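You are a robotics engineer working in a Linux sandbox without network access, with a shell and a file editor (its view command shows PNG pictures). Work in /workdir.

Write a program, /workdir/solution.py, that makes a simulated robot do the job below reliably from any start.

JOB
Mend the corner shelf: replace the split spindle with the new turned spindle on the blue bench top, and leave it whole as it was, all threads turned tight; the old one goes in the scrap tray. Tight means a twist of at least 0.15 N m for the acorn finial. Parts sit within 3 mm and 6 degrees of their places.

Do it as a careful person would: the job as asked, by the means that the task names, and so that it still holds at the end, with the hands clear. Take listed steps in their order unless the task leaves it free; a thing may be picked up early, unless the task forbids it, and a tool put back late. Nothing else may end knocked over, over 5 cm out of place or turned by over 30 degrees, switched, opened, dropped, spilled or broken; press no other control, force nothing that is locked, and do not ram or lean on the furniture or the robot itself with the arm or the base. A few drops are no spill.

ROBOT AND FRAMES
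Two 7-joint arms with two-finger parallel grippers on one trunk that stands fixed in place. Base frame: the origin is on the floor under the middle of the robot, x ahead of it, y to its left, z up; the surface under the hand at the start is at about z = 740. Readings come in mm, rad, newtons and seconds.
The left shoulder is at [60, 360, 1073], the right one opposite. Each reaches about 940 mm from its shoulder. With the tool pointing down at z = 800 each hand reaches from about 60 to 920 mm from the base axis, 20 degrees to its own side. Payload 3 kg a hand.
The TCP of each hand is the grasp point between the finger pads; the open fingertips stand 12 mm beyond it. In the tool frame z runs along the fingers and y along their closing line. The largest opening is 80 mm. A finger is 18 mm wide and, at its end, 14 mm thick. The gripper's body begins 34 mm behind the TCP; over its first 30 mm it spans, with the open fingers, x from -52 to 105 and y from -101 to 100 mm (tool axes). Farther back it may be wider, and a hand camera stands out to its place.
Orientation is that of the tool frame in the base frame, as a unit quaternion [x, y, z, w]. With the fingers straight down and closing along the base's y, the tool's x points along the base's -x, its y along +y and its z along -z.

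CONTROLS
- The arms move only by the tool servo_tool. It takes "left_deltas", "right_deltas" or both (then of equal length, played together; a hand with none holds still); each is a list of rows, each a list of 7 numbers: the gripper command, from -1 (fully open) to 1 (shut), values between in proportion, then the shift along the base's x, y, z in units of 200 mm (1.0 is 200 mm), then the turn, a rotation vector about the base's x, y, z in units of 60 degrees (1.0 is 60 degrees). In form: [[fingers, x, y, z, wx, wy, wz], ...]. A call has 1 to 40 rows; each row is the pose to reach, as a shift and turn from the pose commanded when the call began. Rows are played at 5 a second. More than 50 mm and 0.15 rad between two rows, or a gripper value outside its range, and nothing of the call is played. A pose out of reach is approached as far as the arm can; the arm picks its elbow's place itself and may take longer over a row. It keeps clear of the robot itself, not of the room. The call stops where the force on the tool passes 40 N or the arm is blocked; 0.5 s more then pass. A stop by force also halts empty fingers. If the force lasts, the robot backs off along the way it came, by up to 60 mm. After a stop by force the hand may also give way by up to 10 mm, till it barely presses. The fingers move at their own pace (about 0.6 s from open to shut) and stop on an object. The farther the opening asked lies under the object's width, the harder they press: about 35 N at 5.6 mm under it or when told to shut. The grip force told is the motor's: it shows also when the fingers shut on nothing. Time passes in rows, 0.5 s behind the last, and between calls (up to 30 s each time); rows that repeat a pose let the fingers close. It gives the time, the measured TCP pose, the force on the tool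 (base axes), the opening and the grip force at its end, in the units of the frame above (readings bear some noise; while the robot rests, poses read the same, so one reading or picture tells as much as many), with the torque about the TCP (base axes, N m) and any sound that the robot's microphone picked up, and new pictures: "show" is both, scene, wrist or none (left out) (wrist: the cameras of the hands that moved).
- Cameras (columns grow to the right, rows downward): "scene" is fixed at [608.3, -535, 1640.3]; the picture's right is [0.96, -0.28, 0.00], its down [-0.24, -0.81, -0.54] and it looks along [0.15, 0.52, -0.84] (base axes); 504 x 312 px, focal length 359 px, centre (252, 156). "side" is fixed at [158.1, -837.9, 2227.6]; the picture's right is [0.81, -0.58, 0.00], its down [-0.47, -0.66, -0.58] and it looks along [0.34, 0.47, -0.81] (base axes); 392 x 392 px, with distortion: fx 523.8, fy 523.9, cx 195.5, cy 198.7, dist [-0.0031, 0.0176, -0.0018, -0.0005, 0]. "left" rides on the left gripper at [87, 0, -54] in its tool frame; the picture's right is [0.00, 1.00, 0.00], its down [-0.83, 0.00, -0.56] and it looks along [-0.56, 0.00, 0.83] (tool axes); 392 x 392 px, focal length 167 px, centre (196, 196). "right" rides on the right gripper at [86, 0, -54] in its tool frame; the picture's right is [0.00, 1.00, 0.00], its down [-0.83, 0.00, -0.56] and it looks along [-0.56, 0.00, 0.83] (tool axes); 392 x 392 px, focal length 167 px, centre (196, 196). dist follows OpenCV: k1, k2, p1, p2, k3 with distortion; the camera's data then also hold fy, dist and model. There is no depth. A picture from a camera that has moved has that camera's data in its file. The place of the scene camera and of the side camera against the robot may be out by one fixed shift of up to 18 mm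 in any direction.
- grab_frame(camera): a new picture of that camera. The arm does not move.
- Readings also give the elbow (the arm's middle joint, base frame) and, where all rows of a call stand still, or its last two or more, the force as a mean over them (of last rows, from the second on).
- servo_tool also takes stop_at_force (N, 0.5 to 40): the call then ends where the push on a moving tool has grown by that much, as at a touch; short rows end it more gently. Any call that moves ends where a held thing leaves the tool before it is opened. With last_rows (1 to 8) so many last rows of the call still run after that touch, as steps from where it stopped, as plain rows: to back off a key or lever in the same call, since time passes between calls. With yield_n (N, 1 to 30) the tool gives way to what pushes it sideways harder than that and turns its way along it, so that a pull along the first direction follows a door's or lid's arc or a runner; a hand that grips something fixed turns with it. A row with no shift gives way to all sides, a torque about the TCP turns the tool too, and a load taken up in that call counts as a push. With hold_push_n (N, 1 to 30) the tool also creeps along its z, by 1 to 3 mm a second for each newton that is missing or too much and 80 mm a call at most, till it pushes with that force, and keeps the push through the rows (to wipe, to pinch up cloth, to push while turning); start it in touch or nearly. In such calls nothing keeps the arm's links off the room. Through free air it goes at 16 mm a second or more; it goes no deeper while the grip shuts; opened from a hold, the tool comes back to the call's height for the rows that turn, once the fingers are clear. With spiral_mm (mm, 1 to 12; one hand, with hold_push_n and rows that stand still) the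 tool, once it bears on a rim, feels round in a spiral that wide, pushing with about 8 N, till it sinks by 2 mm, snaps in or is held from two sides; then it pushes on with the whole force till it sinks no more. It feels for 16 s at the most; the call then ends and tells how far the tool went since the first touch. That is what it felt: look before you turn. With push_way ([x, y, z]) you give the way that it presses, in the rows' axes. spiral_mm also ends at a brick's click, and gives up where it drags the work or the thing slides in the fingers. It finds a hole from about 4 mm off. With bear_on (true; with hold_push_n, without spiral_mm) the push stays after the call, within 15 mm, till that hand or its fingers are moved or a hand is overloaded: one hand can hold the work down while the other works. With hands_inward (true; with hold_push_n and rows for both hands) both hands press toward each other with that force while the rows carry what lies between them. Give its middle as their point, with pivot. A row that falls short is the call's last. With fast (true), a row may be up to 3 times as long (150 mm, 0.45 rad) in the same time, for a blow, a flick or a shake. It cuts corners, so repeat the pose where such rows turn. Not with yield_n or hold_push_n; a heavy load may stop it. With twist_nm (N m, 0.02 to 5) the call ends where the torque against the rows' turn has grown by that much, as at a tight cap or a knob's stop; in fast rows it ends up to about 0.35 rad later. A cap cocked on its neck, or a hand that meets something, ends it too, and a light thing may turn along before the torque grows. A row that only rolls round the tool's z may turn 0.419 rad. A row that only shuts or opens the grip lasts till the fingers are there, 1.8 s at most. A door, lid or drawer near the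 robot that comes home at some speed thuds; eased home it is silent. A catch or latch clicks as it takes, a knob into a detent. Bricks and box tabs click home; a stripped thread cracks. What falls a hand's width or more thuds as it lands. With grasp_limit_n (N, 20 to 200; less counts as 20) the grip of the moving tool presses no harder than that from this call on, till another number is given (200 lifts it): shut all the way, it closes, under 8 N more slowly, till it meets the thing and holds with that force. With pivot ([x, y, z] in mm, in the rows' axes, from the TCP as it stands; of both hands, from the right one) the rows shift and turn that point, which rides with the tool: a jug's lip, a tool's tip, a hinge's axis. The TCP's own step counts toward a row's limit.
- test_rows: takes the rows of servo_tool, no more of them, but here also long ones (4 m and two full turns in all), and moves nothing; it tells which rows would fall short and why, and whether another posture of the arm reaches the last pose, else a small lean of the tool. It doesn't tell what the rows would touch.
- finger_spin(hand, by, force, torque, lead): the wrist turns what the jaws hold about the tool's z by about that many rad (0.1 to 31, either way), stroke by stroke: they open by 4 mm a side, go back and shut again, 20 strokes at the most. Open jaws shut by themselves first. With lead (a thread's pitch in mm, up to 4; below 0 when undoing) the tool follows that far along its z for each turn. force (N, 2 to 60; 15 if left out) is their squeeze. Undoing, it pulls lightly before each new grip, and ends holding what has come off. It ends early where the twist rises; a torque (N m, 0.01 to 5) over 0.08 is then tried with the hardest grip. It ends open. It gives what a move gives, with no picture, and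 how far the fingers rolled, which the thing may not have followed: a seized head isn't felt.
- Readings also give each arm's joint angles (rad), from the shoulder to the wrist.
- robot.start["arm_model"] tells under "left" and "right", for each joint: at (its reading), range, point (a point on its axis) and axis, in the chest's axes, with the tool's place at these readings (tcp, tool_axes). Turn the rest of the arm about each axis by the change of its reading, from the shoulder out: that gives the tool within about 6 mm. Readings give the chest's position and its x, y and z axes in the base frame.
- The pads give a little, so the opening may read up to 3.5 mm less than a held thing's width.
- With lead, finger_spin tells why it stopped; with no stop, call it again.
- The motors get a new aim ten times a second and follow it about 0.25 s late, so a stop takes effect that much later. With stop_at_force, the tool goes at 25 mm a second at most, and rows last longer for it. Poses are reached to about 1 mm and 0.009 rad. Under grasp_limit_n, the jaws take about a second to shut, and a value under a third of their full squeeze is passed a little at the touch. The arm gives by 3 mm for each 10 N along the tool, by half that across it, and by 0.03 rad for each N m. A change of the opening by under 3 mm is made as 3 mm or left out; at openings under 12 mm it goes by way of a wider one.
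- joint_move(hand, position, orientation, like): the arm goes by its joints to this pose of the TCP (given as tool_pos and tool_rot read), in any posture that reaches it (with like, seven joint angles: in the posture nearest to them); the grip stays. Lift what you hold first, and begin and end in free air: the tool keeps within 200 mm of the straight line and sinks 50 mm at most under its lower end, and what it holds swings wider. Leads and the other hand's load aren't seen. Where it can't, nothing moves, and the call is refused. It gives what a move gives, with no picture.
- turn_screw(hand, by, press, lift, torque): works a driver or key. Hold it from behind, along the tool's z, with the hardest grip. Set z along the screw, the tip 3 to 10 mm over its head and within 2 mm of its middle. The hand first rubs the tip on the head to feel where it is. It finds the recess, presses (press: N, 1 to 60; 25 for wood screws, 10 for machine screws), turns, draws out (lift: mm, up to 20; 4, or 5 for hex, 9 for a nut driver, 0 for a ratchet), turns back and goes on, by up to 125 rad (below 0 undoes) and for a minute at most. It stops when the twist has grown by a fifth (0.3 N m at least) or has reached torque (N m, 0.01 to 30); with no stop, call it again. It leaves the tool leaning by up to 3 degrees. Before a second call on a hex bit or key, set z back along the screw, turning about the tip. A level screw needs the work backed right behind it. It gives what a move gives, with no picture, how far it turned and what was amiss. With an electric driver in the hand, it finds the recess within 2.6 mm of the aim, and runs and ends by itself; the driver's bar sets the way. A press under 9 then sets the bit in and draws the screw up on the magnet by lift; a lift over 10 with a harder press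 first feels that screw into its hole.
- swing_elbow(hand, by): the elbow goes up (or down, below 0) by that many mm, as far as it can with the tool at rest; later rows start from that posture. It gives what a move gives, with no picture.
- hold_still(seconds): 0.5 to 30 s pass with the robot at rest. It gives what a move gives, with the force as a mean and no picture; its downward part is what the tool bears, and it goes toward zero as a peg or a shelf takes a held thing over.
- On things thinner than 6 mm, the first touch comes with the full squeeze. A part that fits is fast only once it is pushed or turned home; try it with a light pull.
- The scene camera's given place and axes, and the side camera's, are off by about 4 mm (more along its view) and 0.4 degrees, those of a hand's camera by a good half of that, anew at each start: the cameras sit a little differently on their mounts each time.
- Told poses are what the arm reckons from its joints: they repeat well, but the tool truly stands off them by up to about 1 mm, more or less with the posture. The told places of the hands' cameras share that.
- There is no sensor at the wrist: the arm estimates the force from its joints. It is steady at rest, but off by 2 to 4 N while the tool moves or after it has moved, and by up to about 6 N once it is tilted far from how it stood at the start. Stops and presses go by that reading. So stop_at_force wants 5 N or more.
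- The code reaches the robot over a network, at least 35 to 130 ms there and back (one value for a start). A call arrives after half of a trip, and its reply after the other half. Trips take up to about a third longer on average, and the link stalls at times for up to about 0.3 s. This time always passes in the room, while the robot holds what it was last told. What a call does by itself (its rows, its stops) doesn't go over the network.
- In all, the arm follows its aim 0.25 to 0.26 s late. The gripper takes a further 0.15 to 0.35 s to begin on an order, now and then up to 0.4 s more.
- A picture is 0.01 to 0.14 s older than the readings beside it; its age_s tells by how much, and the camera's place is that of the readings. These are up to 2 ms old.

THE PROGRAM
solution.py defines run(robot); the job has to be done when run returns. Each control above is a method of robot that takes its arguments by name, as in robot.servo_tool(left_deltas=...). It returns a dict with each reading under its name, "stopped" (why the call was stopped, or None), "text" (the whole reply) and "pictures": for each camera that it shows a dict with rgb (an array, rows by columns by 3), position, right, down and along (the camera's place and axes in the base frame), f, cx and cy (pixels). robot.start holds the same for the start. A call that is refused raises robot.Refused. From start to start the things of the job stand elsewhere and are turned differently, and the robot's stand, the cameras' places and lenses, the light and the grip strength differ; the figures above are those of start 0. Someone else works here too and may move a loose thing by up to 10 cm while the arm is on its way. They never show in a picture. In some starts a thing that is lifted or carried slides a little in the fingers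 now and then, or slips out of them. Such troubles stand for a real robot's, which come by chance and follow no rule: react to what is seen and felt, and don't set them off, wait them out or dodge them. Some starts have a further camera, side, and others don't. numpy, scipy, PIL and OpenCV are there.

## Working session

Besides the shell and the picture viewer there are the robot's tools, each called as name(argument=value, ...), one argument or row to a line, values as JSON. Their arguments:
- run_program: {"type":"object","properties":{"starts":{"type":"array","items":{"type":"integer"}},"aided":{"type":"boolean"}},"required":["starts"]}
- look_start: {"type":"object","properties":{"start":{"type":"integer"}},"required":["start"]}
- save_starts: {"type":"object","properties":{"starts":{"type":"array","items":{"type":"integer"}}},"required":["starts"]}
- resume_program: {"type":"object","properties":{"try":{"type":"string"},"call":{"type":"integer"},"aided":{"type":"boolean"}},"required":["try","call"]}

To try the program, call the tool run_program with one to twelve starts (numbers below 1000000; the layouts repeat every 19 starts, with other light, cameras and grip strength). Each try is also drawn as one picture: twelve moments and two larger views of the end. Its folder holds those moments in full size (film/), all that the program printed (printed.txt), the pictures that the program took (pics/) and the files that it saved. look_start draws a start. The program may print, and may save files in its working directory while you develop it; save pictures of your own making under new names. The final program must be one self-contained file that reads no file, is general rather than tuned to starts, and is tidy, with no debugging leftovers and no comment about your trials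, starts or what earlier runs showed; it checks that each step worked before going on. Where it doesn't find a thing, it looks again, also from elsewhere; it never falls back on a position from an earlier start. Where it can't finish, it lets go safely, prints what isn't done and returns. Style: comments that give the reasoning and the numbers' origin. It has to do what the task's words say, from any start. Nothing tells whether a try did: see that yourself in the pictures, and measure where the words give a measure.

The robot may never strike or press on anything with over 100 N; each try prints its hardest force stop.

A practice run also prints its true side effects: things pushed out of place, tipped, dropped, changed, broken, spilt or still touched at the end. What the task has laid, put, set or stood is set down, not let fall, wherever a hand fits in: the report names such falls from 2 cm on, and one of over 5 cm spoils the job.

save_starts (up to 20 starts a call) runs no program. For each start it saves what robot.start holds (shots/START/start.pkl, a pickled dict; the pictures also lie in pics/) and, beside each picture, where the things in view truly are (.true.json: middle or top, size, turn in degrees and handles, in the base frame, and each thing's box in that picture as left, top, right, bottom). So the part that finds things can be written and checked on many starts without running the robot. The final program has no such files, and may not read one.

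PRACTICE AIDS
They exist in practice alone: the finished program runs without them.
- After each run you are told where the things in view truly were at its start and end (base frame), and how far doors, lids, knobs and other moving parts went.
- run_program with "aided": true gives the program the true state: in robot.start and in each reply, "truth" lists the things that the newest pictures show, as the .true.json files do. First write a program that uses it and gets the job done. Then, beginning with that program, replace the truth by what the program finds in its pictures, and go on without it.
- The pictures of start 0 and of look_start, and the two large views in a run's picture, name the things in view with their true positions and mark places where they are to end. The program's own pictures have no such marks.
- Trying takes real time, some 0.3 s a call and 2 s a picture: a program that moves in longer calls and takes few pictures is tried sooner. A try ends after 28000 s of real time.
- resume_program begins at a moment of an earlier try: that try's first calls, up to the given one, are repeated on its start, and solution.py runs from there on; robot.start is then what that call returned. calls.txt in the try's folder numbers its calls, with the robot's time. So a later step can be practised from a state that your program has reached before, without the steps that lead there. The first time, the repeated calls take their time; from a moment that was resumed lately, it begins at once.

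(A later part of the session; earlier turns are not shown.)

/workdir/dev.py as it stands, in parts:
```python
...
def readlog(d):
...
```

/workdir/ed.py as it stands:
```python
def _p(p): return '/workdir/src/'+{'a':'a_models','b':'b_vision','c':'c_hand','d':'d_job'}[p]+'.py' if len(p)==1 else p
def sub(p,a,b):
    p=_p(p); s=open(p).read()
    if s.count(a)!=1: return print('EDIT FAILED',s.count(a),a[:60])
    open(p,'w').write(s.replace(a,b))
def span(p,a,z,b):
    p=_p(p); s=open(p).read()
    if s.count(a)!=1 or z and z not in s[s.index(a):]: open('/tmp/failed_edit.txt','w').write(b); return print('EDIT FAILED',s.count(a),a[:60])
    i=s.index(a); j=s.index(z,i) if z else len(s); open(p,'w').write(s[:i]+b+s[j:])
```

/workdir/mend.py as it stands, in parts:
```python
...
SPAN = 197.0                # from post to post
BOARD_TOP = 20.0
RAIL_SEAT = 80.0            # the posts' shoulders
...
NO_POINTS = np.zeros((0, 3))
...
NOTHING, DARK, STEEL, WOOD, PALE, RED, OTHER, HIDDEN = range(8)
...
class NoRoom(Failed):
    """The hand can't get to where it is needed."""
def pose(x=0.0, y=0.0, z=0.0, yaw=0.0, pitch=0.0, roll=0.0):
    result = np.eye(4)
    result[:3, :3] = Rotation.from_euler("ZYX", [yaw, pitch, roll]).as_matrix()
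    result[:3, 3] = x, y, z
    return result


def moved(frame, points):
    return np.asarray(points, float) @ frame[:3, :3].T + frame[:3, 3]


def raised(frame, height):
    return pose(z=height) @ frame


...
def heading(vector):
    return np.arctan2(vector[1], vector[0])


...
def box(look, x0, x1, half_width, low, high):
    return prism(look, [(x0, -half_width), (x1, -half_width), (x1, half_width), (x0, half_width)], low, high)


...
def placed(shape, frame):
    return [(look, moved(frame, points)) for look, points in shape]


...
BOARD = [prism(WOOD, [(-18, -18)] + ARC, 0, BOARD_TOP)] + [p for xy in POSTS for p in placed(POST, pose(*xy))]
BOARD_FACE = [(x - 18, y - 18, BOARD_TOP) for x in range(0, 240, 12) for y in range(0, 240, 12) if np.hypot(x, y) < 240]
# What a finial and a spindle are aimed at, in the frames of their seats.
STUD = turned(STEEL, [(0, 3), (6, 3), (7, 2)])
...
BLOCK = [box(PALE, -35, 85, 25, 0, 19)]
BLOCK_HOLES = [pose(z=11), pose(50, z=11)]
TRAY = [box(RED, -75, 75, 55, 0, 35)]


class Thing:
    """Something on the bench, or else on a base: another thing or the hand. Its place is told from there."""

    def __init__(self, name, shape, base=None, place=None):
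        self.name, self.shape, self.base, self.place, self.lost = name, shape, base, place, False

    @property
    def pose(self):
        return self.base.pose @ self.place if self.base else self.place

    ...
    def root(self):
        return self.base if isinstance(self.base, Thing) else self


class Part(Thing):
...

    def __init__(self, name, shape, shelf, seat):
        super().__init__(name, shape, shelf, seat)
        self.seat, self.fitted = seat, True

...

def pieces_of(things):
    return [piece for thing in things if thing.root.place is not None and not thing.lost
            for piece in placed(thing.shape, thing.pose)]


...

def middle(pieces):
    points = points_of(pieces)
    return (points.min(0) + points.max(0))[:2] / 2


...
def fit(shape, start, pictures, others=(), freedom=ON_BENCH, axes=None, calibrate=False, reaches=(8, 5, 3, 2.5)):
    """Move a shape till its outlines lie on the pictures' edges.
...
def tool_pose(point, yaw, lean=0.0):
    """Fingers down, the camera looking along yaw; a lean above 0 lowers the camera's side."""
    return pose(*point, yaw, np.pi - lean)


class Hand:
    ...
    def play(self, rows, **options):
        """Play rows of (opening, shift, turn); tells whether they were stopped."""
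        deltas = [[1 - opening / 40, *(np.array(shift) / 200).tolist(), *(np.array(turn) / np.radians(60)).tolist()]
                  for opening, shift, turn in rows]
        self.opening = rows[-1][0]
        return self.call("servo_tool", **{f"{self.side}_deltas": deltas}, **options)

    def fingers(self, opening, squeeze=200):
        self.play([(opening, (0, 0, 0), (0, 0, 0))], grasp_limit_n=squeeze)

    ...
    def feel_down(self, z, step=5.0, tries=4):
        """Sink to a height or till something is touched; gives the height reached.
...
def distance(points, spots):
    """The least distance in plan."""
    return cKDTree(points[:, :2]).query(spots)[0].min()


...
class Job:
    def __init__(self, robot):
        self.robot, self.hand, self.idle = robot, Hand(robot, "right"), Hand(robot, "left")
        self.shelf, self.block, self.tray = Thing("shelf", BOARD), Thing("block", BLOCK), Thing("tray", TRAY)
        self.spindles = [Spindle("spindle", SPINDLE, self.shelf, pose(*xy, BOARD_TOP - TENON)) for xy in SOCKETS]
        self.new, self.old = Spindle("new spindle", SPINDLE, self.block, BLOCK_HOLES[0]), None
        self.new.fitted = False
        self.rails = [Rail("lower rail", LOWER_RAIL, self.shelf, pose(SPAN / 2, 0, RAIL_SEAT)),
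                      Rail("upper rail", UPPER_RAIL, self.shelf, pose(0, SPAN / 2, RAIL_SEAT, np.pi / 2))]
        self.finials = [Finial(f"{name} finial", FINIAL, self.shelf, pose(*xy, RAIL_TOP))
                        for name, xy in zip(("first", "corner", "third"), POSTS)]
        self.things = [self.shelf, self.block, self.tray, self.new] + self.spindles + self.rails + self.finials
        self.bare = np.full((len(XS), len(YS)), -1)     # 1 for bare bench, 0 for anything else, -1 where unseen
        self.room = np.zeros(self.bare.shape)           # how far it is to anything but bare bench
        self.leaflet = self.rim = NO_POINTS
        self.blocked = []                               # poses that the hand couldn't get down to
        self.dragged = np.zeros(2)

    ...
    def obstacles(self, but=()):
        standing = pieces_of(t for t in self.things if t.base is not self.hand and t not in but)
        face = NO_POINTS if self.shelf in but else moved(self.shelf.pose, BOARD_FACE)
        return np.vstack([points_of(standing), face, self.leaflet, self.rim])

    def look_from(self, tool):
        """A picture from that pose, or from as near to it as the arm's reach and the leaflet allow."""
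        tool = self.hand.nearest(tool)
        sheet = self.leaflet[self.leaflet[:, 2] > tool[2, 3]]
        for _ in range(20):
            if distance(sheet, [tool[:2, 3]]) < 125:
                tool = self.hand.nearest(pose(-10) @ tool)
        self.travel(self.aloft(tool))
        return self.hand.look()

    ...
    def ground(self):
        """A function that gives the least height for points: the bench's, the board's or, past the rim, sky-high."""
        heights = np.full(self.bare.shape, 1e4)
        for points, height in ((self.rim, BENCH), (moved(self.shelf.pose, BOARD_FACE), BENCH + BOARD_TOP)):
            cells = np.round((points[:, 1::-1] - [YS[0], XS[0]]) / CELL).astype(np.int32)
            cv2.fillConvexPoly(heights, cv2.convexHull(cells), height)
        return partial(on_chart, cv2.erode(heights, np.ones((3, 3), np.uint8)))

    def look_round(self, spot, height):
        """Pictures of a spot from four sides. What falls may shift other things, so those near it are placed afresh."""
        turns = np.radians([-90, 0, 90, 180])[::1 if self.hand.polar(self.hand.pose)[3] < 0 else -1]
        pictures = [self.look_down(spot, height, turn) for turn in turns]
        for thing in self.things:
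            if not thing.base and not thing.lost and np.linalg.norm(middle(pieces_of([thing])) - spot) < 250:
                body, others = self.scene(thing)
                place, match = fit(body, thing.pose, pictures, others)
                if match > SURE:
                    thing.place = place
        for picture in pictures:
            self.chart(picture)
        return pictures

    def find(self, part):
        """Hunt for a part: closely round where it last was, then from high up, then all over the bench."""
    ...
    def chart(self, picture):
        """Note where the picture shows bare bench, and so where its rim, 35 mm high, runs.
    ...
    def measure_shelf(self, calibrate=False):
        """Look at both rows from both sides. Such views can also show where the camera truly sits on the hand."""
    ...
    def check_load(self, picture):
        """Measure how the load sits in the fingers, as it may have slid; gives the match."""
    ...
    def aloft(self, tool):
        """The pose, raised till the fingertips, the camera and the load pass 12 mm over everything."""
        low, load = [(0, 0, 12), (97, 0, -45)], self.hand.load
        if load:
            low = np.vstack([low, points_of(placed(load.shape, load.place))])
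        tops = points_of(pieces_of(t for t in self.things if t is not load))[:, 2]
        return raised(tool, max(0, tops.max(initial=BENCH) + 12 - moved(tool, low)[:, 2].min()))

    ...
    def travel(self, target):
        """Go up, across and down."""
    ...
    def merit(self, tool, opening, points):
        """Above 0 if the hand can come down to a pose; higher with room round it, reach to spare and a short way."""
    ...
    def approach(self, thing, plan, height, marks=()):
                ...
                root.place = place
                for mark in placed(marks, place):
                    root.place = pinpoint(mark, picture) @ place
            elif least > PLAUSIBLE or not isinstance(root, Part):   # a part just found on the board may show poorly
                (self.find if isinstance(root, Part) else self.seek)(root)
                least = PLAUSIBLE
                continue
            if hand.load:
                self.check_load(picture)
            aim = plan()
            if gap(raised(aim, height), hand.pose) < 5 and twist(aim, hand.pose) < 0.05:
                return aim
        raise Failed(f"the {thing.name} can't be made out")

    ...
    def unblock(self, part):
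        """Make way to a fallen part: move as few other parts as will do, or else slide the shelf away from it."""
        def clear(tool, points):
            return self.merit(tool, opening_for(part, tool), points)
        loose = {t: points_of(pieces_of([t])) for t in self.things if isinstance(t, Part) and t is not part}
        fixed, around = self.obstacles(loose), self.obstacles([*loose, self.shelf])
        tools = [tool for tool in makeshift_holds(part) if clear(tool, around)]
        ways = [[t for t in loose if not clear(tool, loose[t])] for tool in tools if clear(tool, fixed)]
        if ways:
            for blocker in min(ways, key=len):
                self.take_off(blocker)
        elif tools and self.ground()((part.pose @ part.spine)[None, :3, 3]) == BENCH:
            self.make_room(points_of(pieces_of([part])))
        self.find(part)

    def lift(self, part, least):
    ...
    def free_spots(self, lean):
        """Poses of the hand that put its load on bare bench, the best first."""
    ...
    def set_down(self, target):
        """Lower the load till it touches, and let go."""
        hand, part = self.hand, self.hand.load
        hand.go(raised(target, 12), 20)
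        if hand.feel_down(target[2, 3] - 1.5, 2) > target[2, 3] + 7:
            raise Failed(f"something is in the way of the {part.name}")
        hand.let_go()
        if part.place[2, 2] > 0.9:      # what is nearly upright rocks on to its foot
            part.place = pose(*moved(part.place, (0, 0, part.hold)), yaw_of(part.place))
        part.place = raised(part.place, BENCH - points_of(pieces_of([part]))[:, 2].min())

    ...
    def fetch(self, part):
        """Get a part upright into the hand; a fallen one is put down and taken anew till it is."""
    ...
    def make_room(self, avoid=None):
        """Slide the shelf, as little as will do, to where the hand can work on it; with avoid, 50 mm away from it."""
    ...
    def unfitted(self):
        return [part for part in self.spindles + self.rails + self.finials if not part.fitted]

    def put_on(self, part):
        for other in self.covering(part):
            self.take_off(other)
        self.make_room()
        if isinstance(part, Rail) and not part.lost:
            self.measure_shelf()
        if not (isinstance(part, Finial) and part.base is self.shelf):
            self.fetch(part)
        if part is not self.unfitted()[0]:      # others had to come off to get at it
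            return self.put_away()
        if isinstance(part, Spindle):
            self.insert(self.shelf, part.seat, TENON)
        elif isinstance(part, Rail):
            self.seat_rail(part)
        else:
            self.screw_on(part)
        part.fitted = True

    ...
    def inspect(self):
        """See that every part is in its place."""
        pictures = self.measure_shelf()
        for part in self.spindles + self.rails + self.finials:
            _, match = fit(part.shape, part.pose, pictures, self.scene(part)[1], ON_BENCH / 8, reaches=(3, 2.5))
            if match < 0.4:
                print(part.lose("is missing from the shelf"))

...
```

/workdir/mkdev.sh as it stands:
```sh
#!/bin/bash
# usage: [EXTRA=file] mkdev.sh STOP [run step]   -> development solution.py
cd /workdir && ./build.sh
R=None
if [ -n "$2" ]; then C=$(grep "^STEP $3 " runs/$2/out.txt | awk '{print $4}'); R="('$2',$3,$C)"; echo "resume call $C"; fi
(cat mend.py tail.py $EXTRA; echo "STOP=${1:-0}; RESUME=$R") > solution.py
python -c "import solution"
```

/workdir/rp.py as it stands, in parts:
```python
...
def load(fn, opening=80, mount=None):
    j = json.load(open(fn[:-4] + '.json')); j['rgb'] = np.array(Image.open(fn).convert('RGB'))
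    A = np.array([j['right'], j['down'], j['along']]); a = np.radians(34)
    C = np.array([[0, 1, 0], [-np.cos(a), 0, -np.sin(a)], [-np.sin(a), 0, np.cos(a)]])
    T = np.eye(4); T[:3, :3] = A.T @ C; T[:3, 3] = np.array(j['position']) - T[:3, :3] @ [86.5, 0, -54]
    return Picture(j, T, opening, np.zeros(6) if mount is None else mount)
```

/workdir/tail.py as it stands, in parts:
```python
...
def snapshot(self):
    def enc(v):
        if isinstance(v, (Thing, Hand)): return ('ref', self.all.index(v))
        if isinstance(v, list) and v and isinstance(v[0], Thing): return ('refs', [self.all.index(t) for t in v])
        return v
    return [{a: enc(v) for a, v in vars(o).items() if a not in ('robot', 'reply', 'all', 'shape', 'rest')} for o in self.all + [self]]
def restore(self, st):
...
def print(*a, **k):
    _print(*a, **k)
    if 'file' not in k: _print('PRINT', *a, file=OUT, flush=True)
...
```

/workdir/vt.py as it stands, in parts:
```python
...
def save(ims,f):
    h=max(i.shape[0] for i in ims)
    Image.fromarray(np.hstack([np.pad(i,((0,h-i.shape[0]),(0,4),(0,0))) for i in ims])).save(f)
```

```bash
cd /workdir && python - <<'EOF'
from dev import readlog
import numpy as np, cv2
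from PIL import Image
L=readlog('runs/049_start313')
ims=[]
for n in [i for i,(k,_,v) in enumerate(L) if k=='grab_frame' and (i in (157,162,181) or i>=562)][:12]:
    im=L[n][2]['pictures']['right']['rgb'].copy(); cv2.putText(im,str(n),(5,15),0,0.5,(255,255,0)); ims.append(im)
    print(n,[(t['name'][:9],t.get('centre'),t['yaw'],t.get('tilt')) for t in L[n][2]['truth'] if 'centre' in t and ('corner' in t['name'] or 'turned' in t['name'] and t['centre'][2]<780)])
while len(ims)%4: ims.append(ims[0]*0)
Image.fromarray(np.vstack([np.hstack(ims[i:i+4]) for i in range(0,len(ims),4)])).save('pics/m1.png')
EOF
```

```text
157 [('galleried', [543.0, -146.0, 793.0], 112.0, 0)]
162 [('galleried', [519.0, -167.0, 793.0], 106.0, 0)]
181 [('galleried', [519.0, -167.0, 793.0], 106.0, 0)]
562 [('galleried', [515.0, -167.0, 793.0], 104.0, 0), ('turned sp', [572.0, -405.0, 747.0], 156.0, 90)]
564 [('galleried', [515.0, -167.0, 793.0], 104.0, 0), ('turned sp', [572.0, -405.0, 747.0], 156.0, 90)]
566 [('galleried', [515.0, -167.0, 793.0], 104.0, 0), ('turned sp', [572.0, -405.0, 747.0], 156.0, 90)]
571 [('galleried', [515.0, -167.0, 793.0], 104.0, 0), ('turned sp', [572.0, -405.0, 747.0], 156.0, 90)]
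573 [('galleried', [515.0, -167.0, 793.0], 104.0, 0), ('turned sp', [572.0, -405.0, 747.0], 156.0, 90)]
579 [('galleried', [515.0, -167.0, 793.0], 104.0, 0), ('turned sp', [572.0, -405.0, 747.0], 156.0, 90)]
581 [('galleried', [515.0, -167.0, 793.0], 104.0, 0), ('turned sp', [572.0, -405.0, 747.0], 156.0, 90)]
586 [('galleried', [515.0, -167.0, 793.0], 104.0, 0), ('turned sp', [572.0, -405.0, 747.0], 156.0, 90)]
588 [('galleried', [515.0, -167.0, 793.0], 104.0, 0), ('turned sp', [572.0, -405.0, 747.0], 156.0, 90)]
```

View /workdir/pics/m1.png

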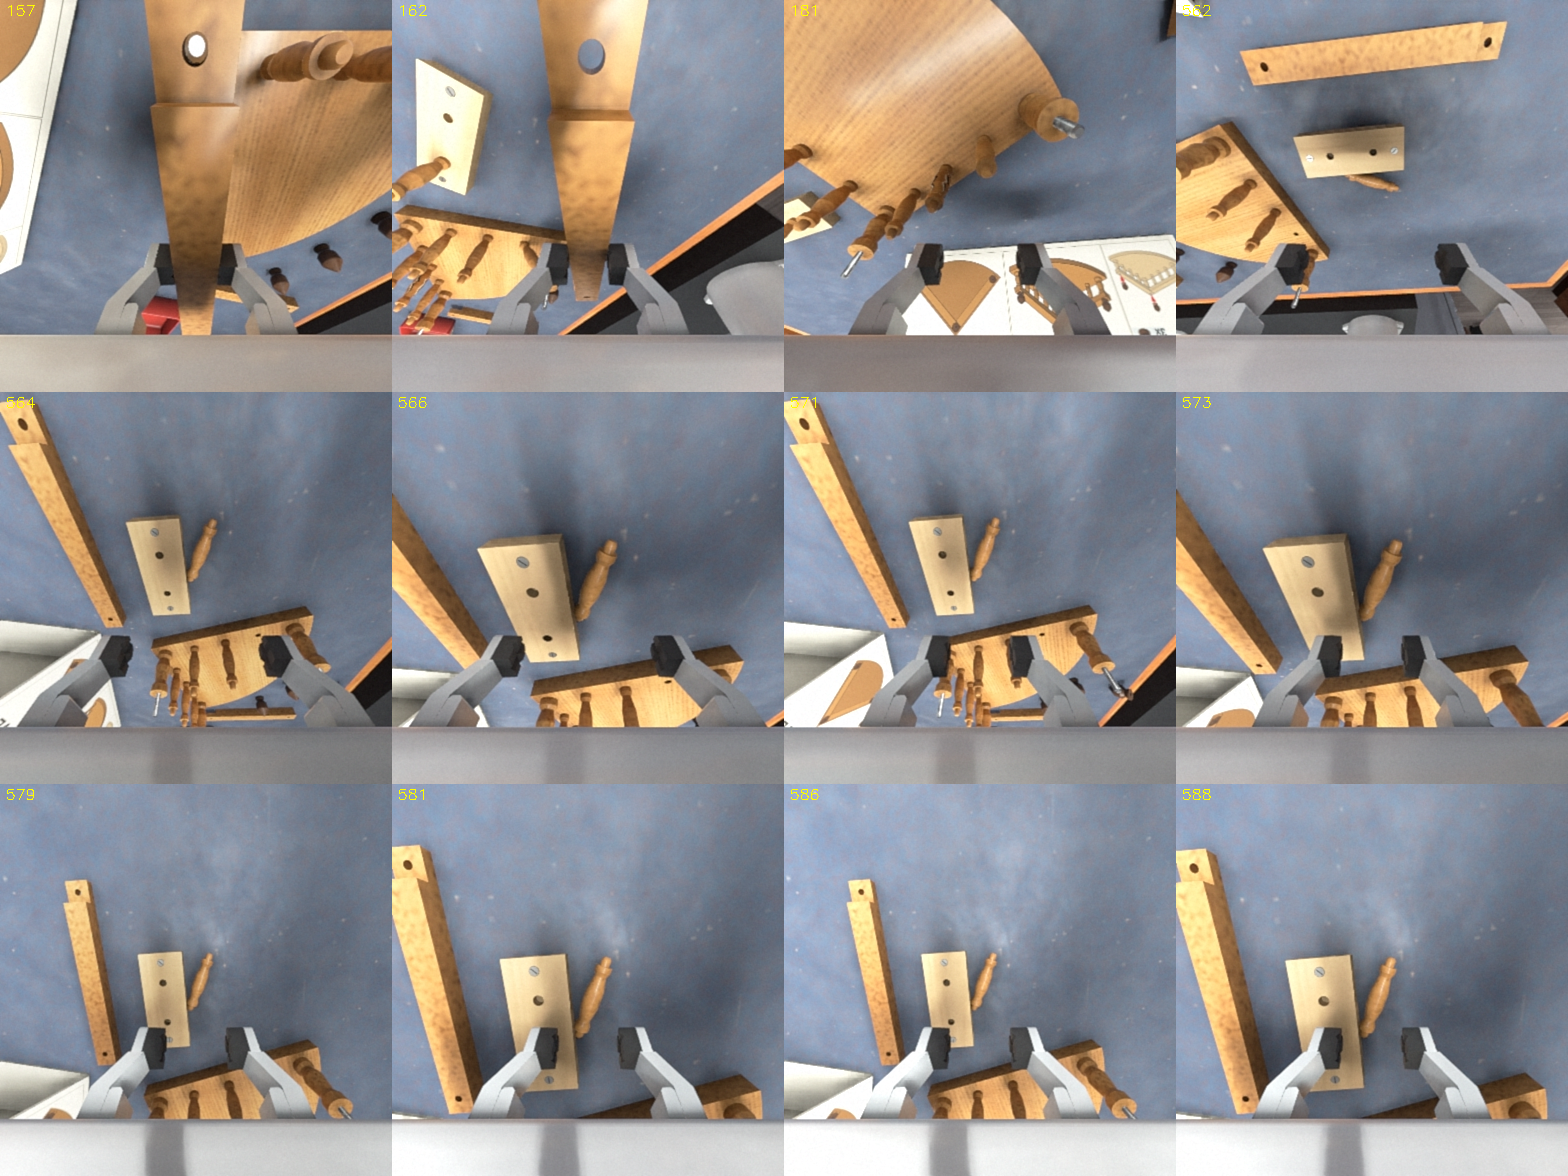

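```bash
cd /workdir && rm -rf src_v4 && cp -r src src_v4 && python - <<'EOF'
from ed import sub, span
# solid tops
sub('a','''BOARD_FACE = [(x - 18, y - 18, BOARD_TOP) for x in range(0, 240, 12) for y in range(0, 240, 12) if np.hypot(x, y) < 240]
''','')
sub('a','''TRAY = [box(RED, -75, 75, 55, 0, 35)]
''','''TRAY = [box(RED, -75, 75, 55, 0, 35)]
# Points that fill the faces between whose edges a finger would seem to fit.
BOARD_FACE = [(x - 18, y - 18, BOARD_TOP) for x in range(0, 240, 12) for y in range(0, 240, 12) if np.hypot(x, y) < 240]
BLOCK_FACE = [(x, y, 19) for x in range(-23, 85, 12) for y in (-12, 0, 12)]
RAIL_FACE = [(x, 0, z) for x in range(-84, 114, 12) for z in (0, 18)]
''')
sub('a','''    def __init__(self, name, shape, base=None, place=None):
        self.name, self.shape, self.base, self.place, self.lost = name, shape, base, place, False
''','''    def __init__(self, name, shape, face=NO_POINTS, base=None, place=None):
        self.name, self.shape, self.face, self.base, self.place, self.lost = name, shape, face, base, place, False
''')
sub('a','''    def __init__(self, name, shape, shelf, seat):
        super().__init__(name, shape, shelf, seat)
''','''    def __init__(self, name, shape, shelf, seat, face=NO_POINTS):
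        super().__init__(name, shape, face, shelf, seat)
''')
span('a','def pieces_of(things):','def middle(pieces)','''def located(things):
    return [thing for thing in things if thing.root.place is not None and not thing.lost]


def pieces_of(things):
    return [piece for thing in located(things) for piece in placed(thing.shape, thing.pose)]


def points_of(pieces):
    return np.vstack([NO_POINTS] + [points for _, points in pieces])


def bulk(things):
    """The points that the hand has to keep off."""
    return np.vstack([points_of(pieces_of(things))] + [moved(thing.pose, thing.face) for thing in located(things)])


''')
sub('d','''        self.shelf, self.block, self.tray = Thing("shelf", BOARD), Thing("block", BLOCK), Thing("tray", TRAY)
''','''        self.shelf, self.block = Thing("shelf", BOARD, BOARD_FACE), Thing("block", BLOCK, BLOCK_FACE)
        self.tray = Thing("tray", TRAY)
''')
sub('d','pose(SPAN / 2, 0, RAIL_SEAT)),','pose(SPAN / 2, 0, RAIL_SEAT), RAIL_FACE),')
sub('d','RAIL_SEAT, np.pi / 2))]','RAIL_SEAT, np.pi / 2), RAIL_FACE)]')
span('d','        standing = pieces_of(t for t','    def look_from','''        standing = [t for t in self.things if t.base is not self.hand and t not in but]
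        return np.vstack([bulk(standing), self.leaflet, self.rim])

''')
sub('d','loose = {t: points_of(pieces_of([t])) for t','loose = {t: bulk([t]) for t')
# carry higher
sub('d','''        if load:
            low = np.vstack([low, points_of(placed(load.shape, load.place))])
''','''        if load:        # it may yet slide down as far as the fingertips
            low = np.vstack([low, points_of(placed(load.shape, load.place)) + (0, 0, 14)])
''')
# a slid load is measured before the bench is charted
sub('d','''            self.chart(picture)
            if any(np.allclose(target, spot) for spot in self.free_spots(lean)):
                self.check_load(picture)
''','''            self.check_load(picture)
            self.chart(picture)
            if any(np.allclose(target[:2], spot[:2]) for spot in self.free_spots(lean)):
''')
# shove
sub('d','''        """Make way to a fallen part: move as few other parts as will do, or else slide the shelf away from it."""''',
'''        """Make way to a fallen part: move as few other parts as will do, or slide the shelf off, or else push it."""''')
sub('d','''            self.make_room(points_of(pieces_of([part])))
        self.find(part)
''','''            self.make_room(bulk([part]))
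        else:
            self.shove(part)
        self.find(part)

    def shove(self, part):
        """Push a fallen part by one end, with the shut fingers 2 mm over the ground, to where it has most room."""
        hand, spine, points = self.hand, part.pose @ part.spine, self.obstacles([part])
        half, floor = moved(inv(spine), bulk([part]))[:, 0].max(), self.ground()(spine[None, :3, 3])[0]
        pushes = []
        for end, turn, side, way in itertools.product((1, -1), np.radians(range(-40, 41, 10)), (-7, 0, 7), (1, -1)):
            line = pose(*moved(spine, (-end * half, 0, 0))[:2], floor, heading(end * spine[:, 0]) + turn)
            path = [line @ tool_pose((x, side, 14), way * np.pi / 2) for x in range(-24, 60, 16)]
            if all(self.merit(tool, 0, points) for tool in path):
                room = distance(points[points[:, 2] > floor + 5], moved(line, [(56 + half, 0, 0)])[:, :2])
                pushes.append((min(room, 45) - 20 * abs(turn) - abs(side), path))     # a glancing push slips off
        if not pushes:
            raise NoRoom(f"the hand can't get at the {part.name}")
        start, *path = max(pushes, key=lambda push: push[0])[1]
        self.travel(raised(start, 48))
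        hand.fingers(0)
        if hand.feel_down(start[2, 3]) < start[2, 3] + 4:
            hand.play([(0, (tool - start)[:3, 3], (0, 0, 0)) for tool in path], stop_at_force=10)
        else:
            self.blocked.append(start)
''')
# spindles are checked before a rail covers them
sub('d','''        if isinstance(part, Rail) and not part.lost:
            self.measure_shelf()
        if not (isinstance(part, Finial) and part.base is self.shelf):
            self.fetch(part)
        if part is not self.unfitted()[0]:      # others had to come off to get at it
''','''        if isinstance(part, Rail) and not part.lost:
            self.inspect()
        if part is self.unfitted()[0] and not (isinstance(part, Finial) and part.base is self.shelf):
            self.fetch(part)
        if part is not self.unfitted()[0]:      # others are missing, or had to come off to get at it
''')
sub('d','''        """See that every part is in its place."""
        pictures = self.measure_shelf()
        for part in self.spindles + self.rails + self.finials:
''','''        """See that every fitted part is in its place."""
        pictures = self.measure_shelf()
        for part in (part for part in self.spindles + self.rails + self.finials if part.fitted):
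''')
sub('d','BENCH - points_of(pieces_of([part]))[:, 2].min())','BENCH - bulk([part])[:, 2].min())')
EOF
sed -i "s/'all', 'shape', 'rest')/'all', 'shape', 'face', 'rest')/" tail.py; grep -n "Thing(" tail.py stress.py drill*.py; ./mkdev.sh 14 049_start313 10; awk 'length>120{print FNR": "length}' mend.py
```

```text
resume call 230
```

resume_program(
  try="049_start313",
  call=230,
  aided=true,
)

```text
start 313: the program ran to its end; ended at 777 s after 147 calls; force stops 0; side effects: none; picture: runs/050_start313/film.png
truly, at the start (base frame, mm): galleried corner shelf middle [564.0, -148.0, 793.0], turned 112.0 degrees; turned spindle middle [677.0, -157.0, 790.0], turned 112.0 degrees; turned spindle middle [615.0, -360.0, 789.0], turned -90.0 degrees; turned spindle middle [640.0, -66.0, 790.0], turned 112.0 degrees; turned spindle middle [651.0, -221.0, 790.0], turned 112.0 degrees; turned spindle middle [605.0, -240.0, 790.0], turned 112.0 degrees; turned spindle middle [560.0, -259.0, 790.0], turned 112.0 degrees; lower gallery rail middle [658.0, -109.0, 829.0], turned 112.0 degrees; upper gallery rail middle [603.0, -241.0, 829.0], turned -158.0 degrees; acorn finial middle [696.0, -202.0, 857.0], turned 112.0 degrees; acorn finial middle [621.0, -20.0, 857.0], turned 112.0 degrees; acorn finial middle [514.0, -278.0, 857.0], turned 112.0 degrees; split spindle middle [659.0, -111.0, 790.0], turned 112.0 degrees; scrap tray top [615.0, 230.0, 744.0], turned -90.0 degrees; scrap tray middle [615.0, 230.0, 757.0], turned -90.0 degrees
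truly, at the end (base frame, mm): galleried corner shelf middle [520.0, -167.0, 793.0], turned 106.0 degrees; turned spindle middle [631.0, -190.0, 790.0], turned 106.0 degrees; turned spindle middle [618.0, -142.0, 790.0], turned -69.0 degrees; turned spindle middle [604.0, -95.0, 790.0], turned 106.0 degrees; turned spindle middle [597.0, -251.0, 790.0], turned 105.0 degrees; turned spindle middle [549.0, -264.0, 790.0], turned 104.0 degrees; turned spindle middle [609.0, 219.0, 751.0], turned 76.0 degrees; lower gallery rail middle [460.0, -456.0, 749.0], turned -31.0 degrees; upper gallery rail middle [467.0, 75.0, 749.0], turned 180.0 degrees; acorn finial middle [400.0, -149.0, 759.0], turned -29.0 degrees; acorn finial middle [450.0, 0.0, 759.0], turned 38.0 degrees; acorn finial middle [400.0, -76.0, 759.0], turned 92.0 degrees; split spindle middle [599.0, 244.0, 751.0], turned -80.0 degrees; scrap tray top [612.0, 231.0, 744.0], turned -90.0 degrees; scrap tray middle [612.0, 231.0, 757.0], turned -90.0 degrees; shelf leaflet middle [883.0, -99.0, 873.0], turned -104.0 degrees
Trying to put the split spindle in the tray: the hand has no room or reach for that
Traceback (most recent call last):
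  File "solution.py", line 1683, in run
    try: _run(robot)
         ~~~~^^^^^^^
  File "solution.py", line 1565, in run
    failed = next((what for what, step in job.steps() if not job.attempt(what, step)), None)
  File "solution.py", line 1565, in <genexpr>
    failed = next((what for what, step in job.steps() if not job.attempt(what, step)), None)
                                                             ~~~~~~~~~~~^^^^^^^^^^^^
  File "solution.py", line 1671, in attempt
    return _attempt(self, what, step)
  File "solution.py", line 1552, in attempt
    step()
    ~~~~^^
  File "solution.py", line 1434, in scrap
    self.things.remove(self.old)
    ~~~~~~~~~~~~~~~~~~^^^^^^^^^^
ValueError: list.remove(x): x not in list
```

```bash
cd /workdir && cp final_v2.py solution.py; R=$(ls runs | tail -1); grep -E "^STEP|^PRINT|hunt|fit@[0-9]+  spindle|stop_at_force': 10" runs/$R/out.txt | cut -c1-140 | head -60
```

```text
STEP 10 call 230 real 0: take off the first finial
STEP 11 call 247 real 19: put the split spindle in the tray
  fit@20  spindle 0.42 [ 629.4   230.68  729.95 -142.23] err (array([0.54, 0.37, 9.36]), 'tilt', 34.2, 90) 
  hunt@23 split spindle 0.46 [722.23  60.68 825.81 138.88] err (array([  97.81, -144.43,   90.57]), 'tilt', 63.8, 90) 7s
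  hunt@31 split spindle 0.33 [808.8  -52.82 765.57  75.07] err (array([218.82,  74.9 , -11.14]), 'tilt', 69.5, 0) 7s
  hunt@39 split spindle 0.0 None err  7s
  hunt@47 split spindle 0.86 [ 555.68 -438.68  748.31   65.27] err (array([-0.73,  0.91,  3.41]), 'tilt', 86.8, 90) 7s
  hunt@55 split spindle 0.85 [ 556.15 -438.42  748.6    66.12] err (array([-0.38,  1.29,  1.16]), 'tilt', 90.7, 90) 6s
PRINT Trying to put the split spindle in the tray: the hand has no room or reach for that
   .297 653s r 5 [550.0, -381.8, 754.2] q3 0.257 q7 -2.962 F [1.1, -1.0, -0.6] w 0.0 33.4 {'stop_at_force': 10} 
  hunt@71 split spindle 0.96 [ 545.66 -366.38  748.54 -120.54] err (array([-0.01,  0.81,  1.14]), 'tilt', 90.6, 90) 8s
  fit@79  spindle 0.99 [ 545.31 -366.56  748.54 -120.84] err (array([-0.21,  0.51,  1.14]), 'tilt', 90.6, 90) 
  fit@81  spindle 1.0 [ 545.47 -365.91  748.54 -121.17] err (array([0.12, 1.01, 1.14]), 'tilt', 90.6, 90) 
  fit@100  spindle 0.98 [ 674.39 -588.73  747.99  -81.39] err (array([ 0.1 , -0.74,  0.57]), 'tilt', 90.6, 90) 
  fit@102  spindle 0.98 [ 674.19 -588.66  747.99  -81.55] err (array([-0.  , -0.67,  0.57]), 'tilt', 90.6, 90) 
PRINT Traceback (most recent call last):
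```

```bash
cd /workdir && ls && cat mkdev.sh build.sh && wc -l src/*.py && diff -r src src_v4 | head -300
```

```text
__pycache__
brief.py
build.sh
cams.py
data
dev.py
dimfit.py
dims.py
drill.py
drill2.py
drill3.py
ds.py
dv.py
ed.py
final_v1.py
final_v2.py
fv.py
gauge.py
hv.py
mend.py
mkdev.sh
mont.py
pics
rp.py
runs
seed.txt
seg.sh
sg.sh
shots
slips.py
solution.py
src
src_v1
src_v2
src_v3
src_v4
start0
stress.py
summ.py
t1.py
t10.py
t11.py
t12.py
t13.py
t14.py
t15.py
t16.py
t17.py
t18.py
t19.py
t2.py
t20.py
t21.py
t22.py
t23.py
t24.py
t25.py
t26.py
t27.py
t3.py
t4.py
t5.py
t6.py
t7.py
t8.py
t9.py
tail.py
truth.py
vd.py
vt.py
#!/bin/bash
# usage: [EXTRA=file] mkdev.sh STOP [run step]   -> development solution.py
cd /workdir && ./build.sh
R=None
if [ -n "$2" ]; then C=$(grep "^STEP $3 " runs/$2/out.txt | awk '{print $4}'); R="('$2',$3,$C)"; echo "resume call $C"; fi
(cat mend.py tail.py $EXTRA; echo "STOP=${1:-0}; RESUME=$R") > solution.py
python -c "import solution"
#!/bin/bash
cd /workdir && cat src/*.py > mend.py
  209 src/a_models.py
  347 src/b_vision.py
  211 src/c_hand.py
  804 src/d_job.py
 1571 total
diff -r src/a_models.py src_v4/a_models.py
125a126
> BOARD_FACE = [(x - 18, y - 18, BOARD_TOP) for x in range(0, 240, 12) for y in range(0, 240, 12) if np.hypot(x, y) < 240]
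138,141d138
< # Points that fill the faces between whose edges a finger would seem to fit.
< BOARD_FACE = [(x - 18, y - 18, BOARD_TOP) for x in range(0, 240, 12) for y in range(0, 240, 12) if np.hypot(x, y) < 240]
< BLOCK_FACE = [(x, y, 19) for x in range(-23, 85, 12) for y in (-12, 0, 12)]
< RAIL_FACE = [(x, 0, z) for x in range(-84, 114, 12) for z in (0, 18)]
147,148c144,145
<     def __init__(self, name, shape, face=NO_POINTS, base=None, place=None):
<         self.name, self.shape, self.face, self.base, self.place, self.lost = name, shape, face, base, place, False
---
>     def __init__(self, name, shape, base=None, place=None):
>         self.name, self.shape, self.base, self.place, self.lost = name, shape, base, place, False
167,168c164,165
<     def __init__(self, name, shape, shelf, seat, face=NO_POINTS):
<         super().__init__(name, shape, face, shelf, seat)
---
>     def __init__(self, name, shape, shelf, seat):
>         super().__init__(name, shape, shelf, seat)
188,191d184
< def located(things):
<     return [thing for thing in things if thing.root.place is not None and not thing.lost]
< 
< 
193c186,187
<     return [piece for thing in located(things) for piece in placed(thing.shape, thing.pose)]
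---
>     return [piece for thing in things if thing.root.place is not None and not thing.lost
>             for piece in placed(thing.shape, thing.pose)]
198,202d191
< 
< 
< def bulk(things):
<     """The points that the hand has to keep off."""
<     return np.vstack([points_of(pieces_of(things))] + [moved(thing.pose, thing.face) for thing in located(things)])
diff -r src/d_job.py src_v4/d_job.py
78,79c78
<         self.shelf, self.block = Thing("shelf", BOARD, BOARD_FACE), Thing("block", BLOCK, BLOCK_FACE)
<         self.tray = Thing("tray", TRAY)
---
>         self.shelf, self.block, self.tray = Thing("shelf", BOARD), Thing("block", BLOCK), Thing("tray", TRAY)
83,84c82,83
<         self.rails = [Rail("lower rail", LOWER_RAIL, self.shelf, pose(SPAN / 2, 0, RAIL_SEAT), RAIL_FACE),
<                       Rail("upper rail", UPPER_RAIL, self.shelf, pose(0, SPAN / 2, RAIL_SEAT, np.pi / 2), RAIL_FACE)]
---
>         self.rails = [Rail("lower rail", LOWER_RAIL, self.shelf, pose(SPAN / 2, 0, RAIL_SEAT)),
>                       Rail("upper rail", UPPER_RAIL, self.shelf, pose(0, SPAN / 2, RAIL_SEAT, np.pi / 2))]
103,104c102,104
<         standing = [t for t in self.things if t.base is not self.hand and t not in but]
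<         return np.vstack([bulk(standing), self.leaflet, self.rim])
---
>         standing = pieces_of(t for t in self.things if t.base is not self.hand and t not in but)
>         face = NO_POINTS if self.shelf in but else moved(self.shelf.pose, BOARD_FACE)
>         return np.vstack([points_of(standing), face, self.leaflet, self.rim])
267,268c267,268
<         if load:        # it may yet slide down as far as the fingertips
<             low = np.vstack([low, points_of(placed(load.shape, load.place)) + (0, 0, 14)])
---
>         if load:
>             low = np.vstack([low, points_of(placed(load.shape, load.place))])
398c398
<         """Make way to a fallen part: move as few other parts as will do, or slide the shelf off, or else push it."""
---
>         """Make way to a fallen part: move as few other parts as will do, or else slide the shelf away from it."""
401c401
<         loose = {t: bulk([t]) for t in self.things if isinstance(t, Part) and t is not part}
---
>         loose = {t: points_of(pieces_of([t])) for t in self.things if isinstance(t, Part) and t is not part}
409,411c409
<             self.make_room(bulk([part]))
<         else:
<             self.shove(part)
---
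>             self.make_room(points_of(pieces_of([part])))
414,434d411
<     def shove(self, part):
<         """Push a fallen part by one end, with the shut fingers 2 mm over the ground, to where it has most room."""
<         hand, spine, points = self.hand, part.pose @ part.spine, self.obstacles([part])
<         half, floor = moved(inv(spine), bulk([part]))[:, 0].max(), self.ground()(spine[None, :3, 3])[0]
<         pushes = []
<         for end, turn, side, way in itertools.product((1, -1), np.radians(range(-40, 41, 10)), (-7, 0, 7), (1, -1)):
<             line = pose(*moved(spine, (-end * half, 0, 0))[:2], floor, heading(end * spine[:, 0]) + turn)
<             path = [line @ tool_pose((x, side, 14), way * np.pi / 2) for x in range(-24, 60, 16)]
<             if all(self.merit(tool, 0, points) for tool in path):
<                 room = distance(points[points[:, 2] > floor + 5], moved(line, [(56 + half, 0, 0)])[:, :2])
<                 pushes.append((min(room, 45) - 20 * abs(turn) - abs(side), path))     # a glancing push slips off
<         if not pushes:
<             raise NoRoom(f"the hand can't get at the {part.name}")
<         start, *path = max(pushes, key=lambda push: push[0])[1]
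<         self.travel(raised(start, 48))
<         hand.fingers(0)
<         if hand.feel_down(start[2, 3]) < start[2, 3] + 4:
<             hand.play([(0, (tool - start)[:3, 3], (0, 0, 0)) for tool in path], stop_at_force=10)
<         else:
<             self.blocked.append(start)
< 
501d477
<             self.check_load(picture)
503c479,480
<             if any(np.allclose(target[:2], spot[:2]) for spot in self.free_spots(lean)):
---
>             if any(np.allclose(target, spot) for spot in self.free_spots(lean)):
>                 self.check_load(picture)
518c495
<         part.place = raised(part.place, BENCH - bulk([part])[:, 2].min())
---
>         part.place = raised(part.place, BENCH - points_of(pieces_of([part]))[:, 2].min())
678,679c655,656
<             self.inspect()
<         if part is self.unfitted()[0] and not (isinstance(part, Finial) and part.base is self.shelf):
---
>             self.measure_shelf()
>         if not (isinstance(part, Finial) and part.base is self.shelf):
681c658
<         if part is not self.unfitted()[0]:      # others are missing, or had to come off to get at it
---
>         if part is not self.unfitted()[0]:      # others had to come off to get at it
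757c734
<         """See that every fitted part is in its place."""
---
>         """See that every part is in its place."""
759c736
<         for part in (part for part in self.spindles + self.rails + self.finials if part.fitted):
---
>         for part in self.spindles + self.rails + self.finials:
```

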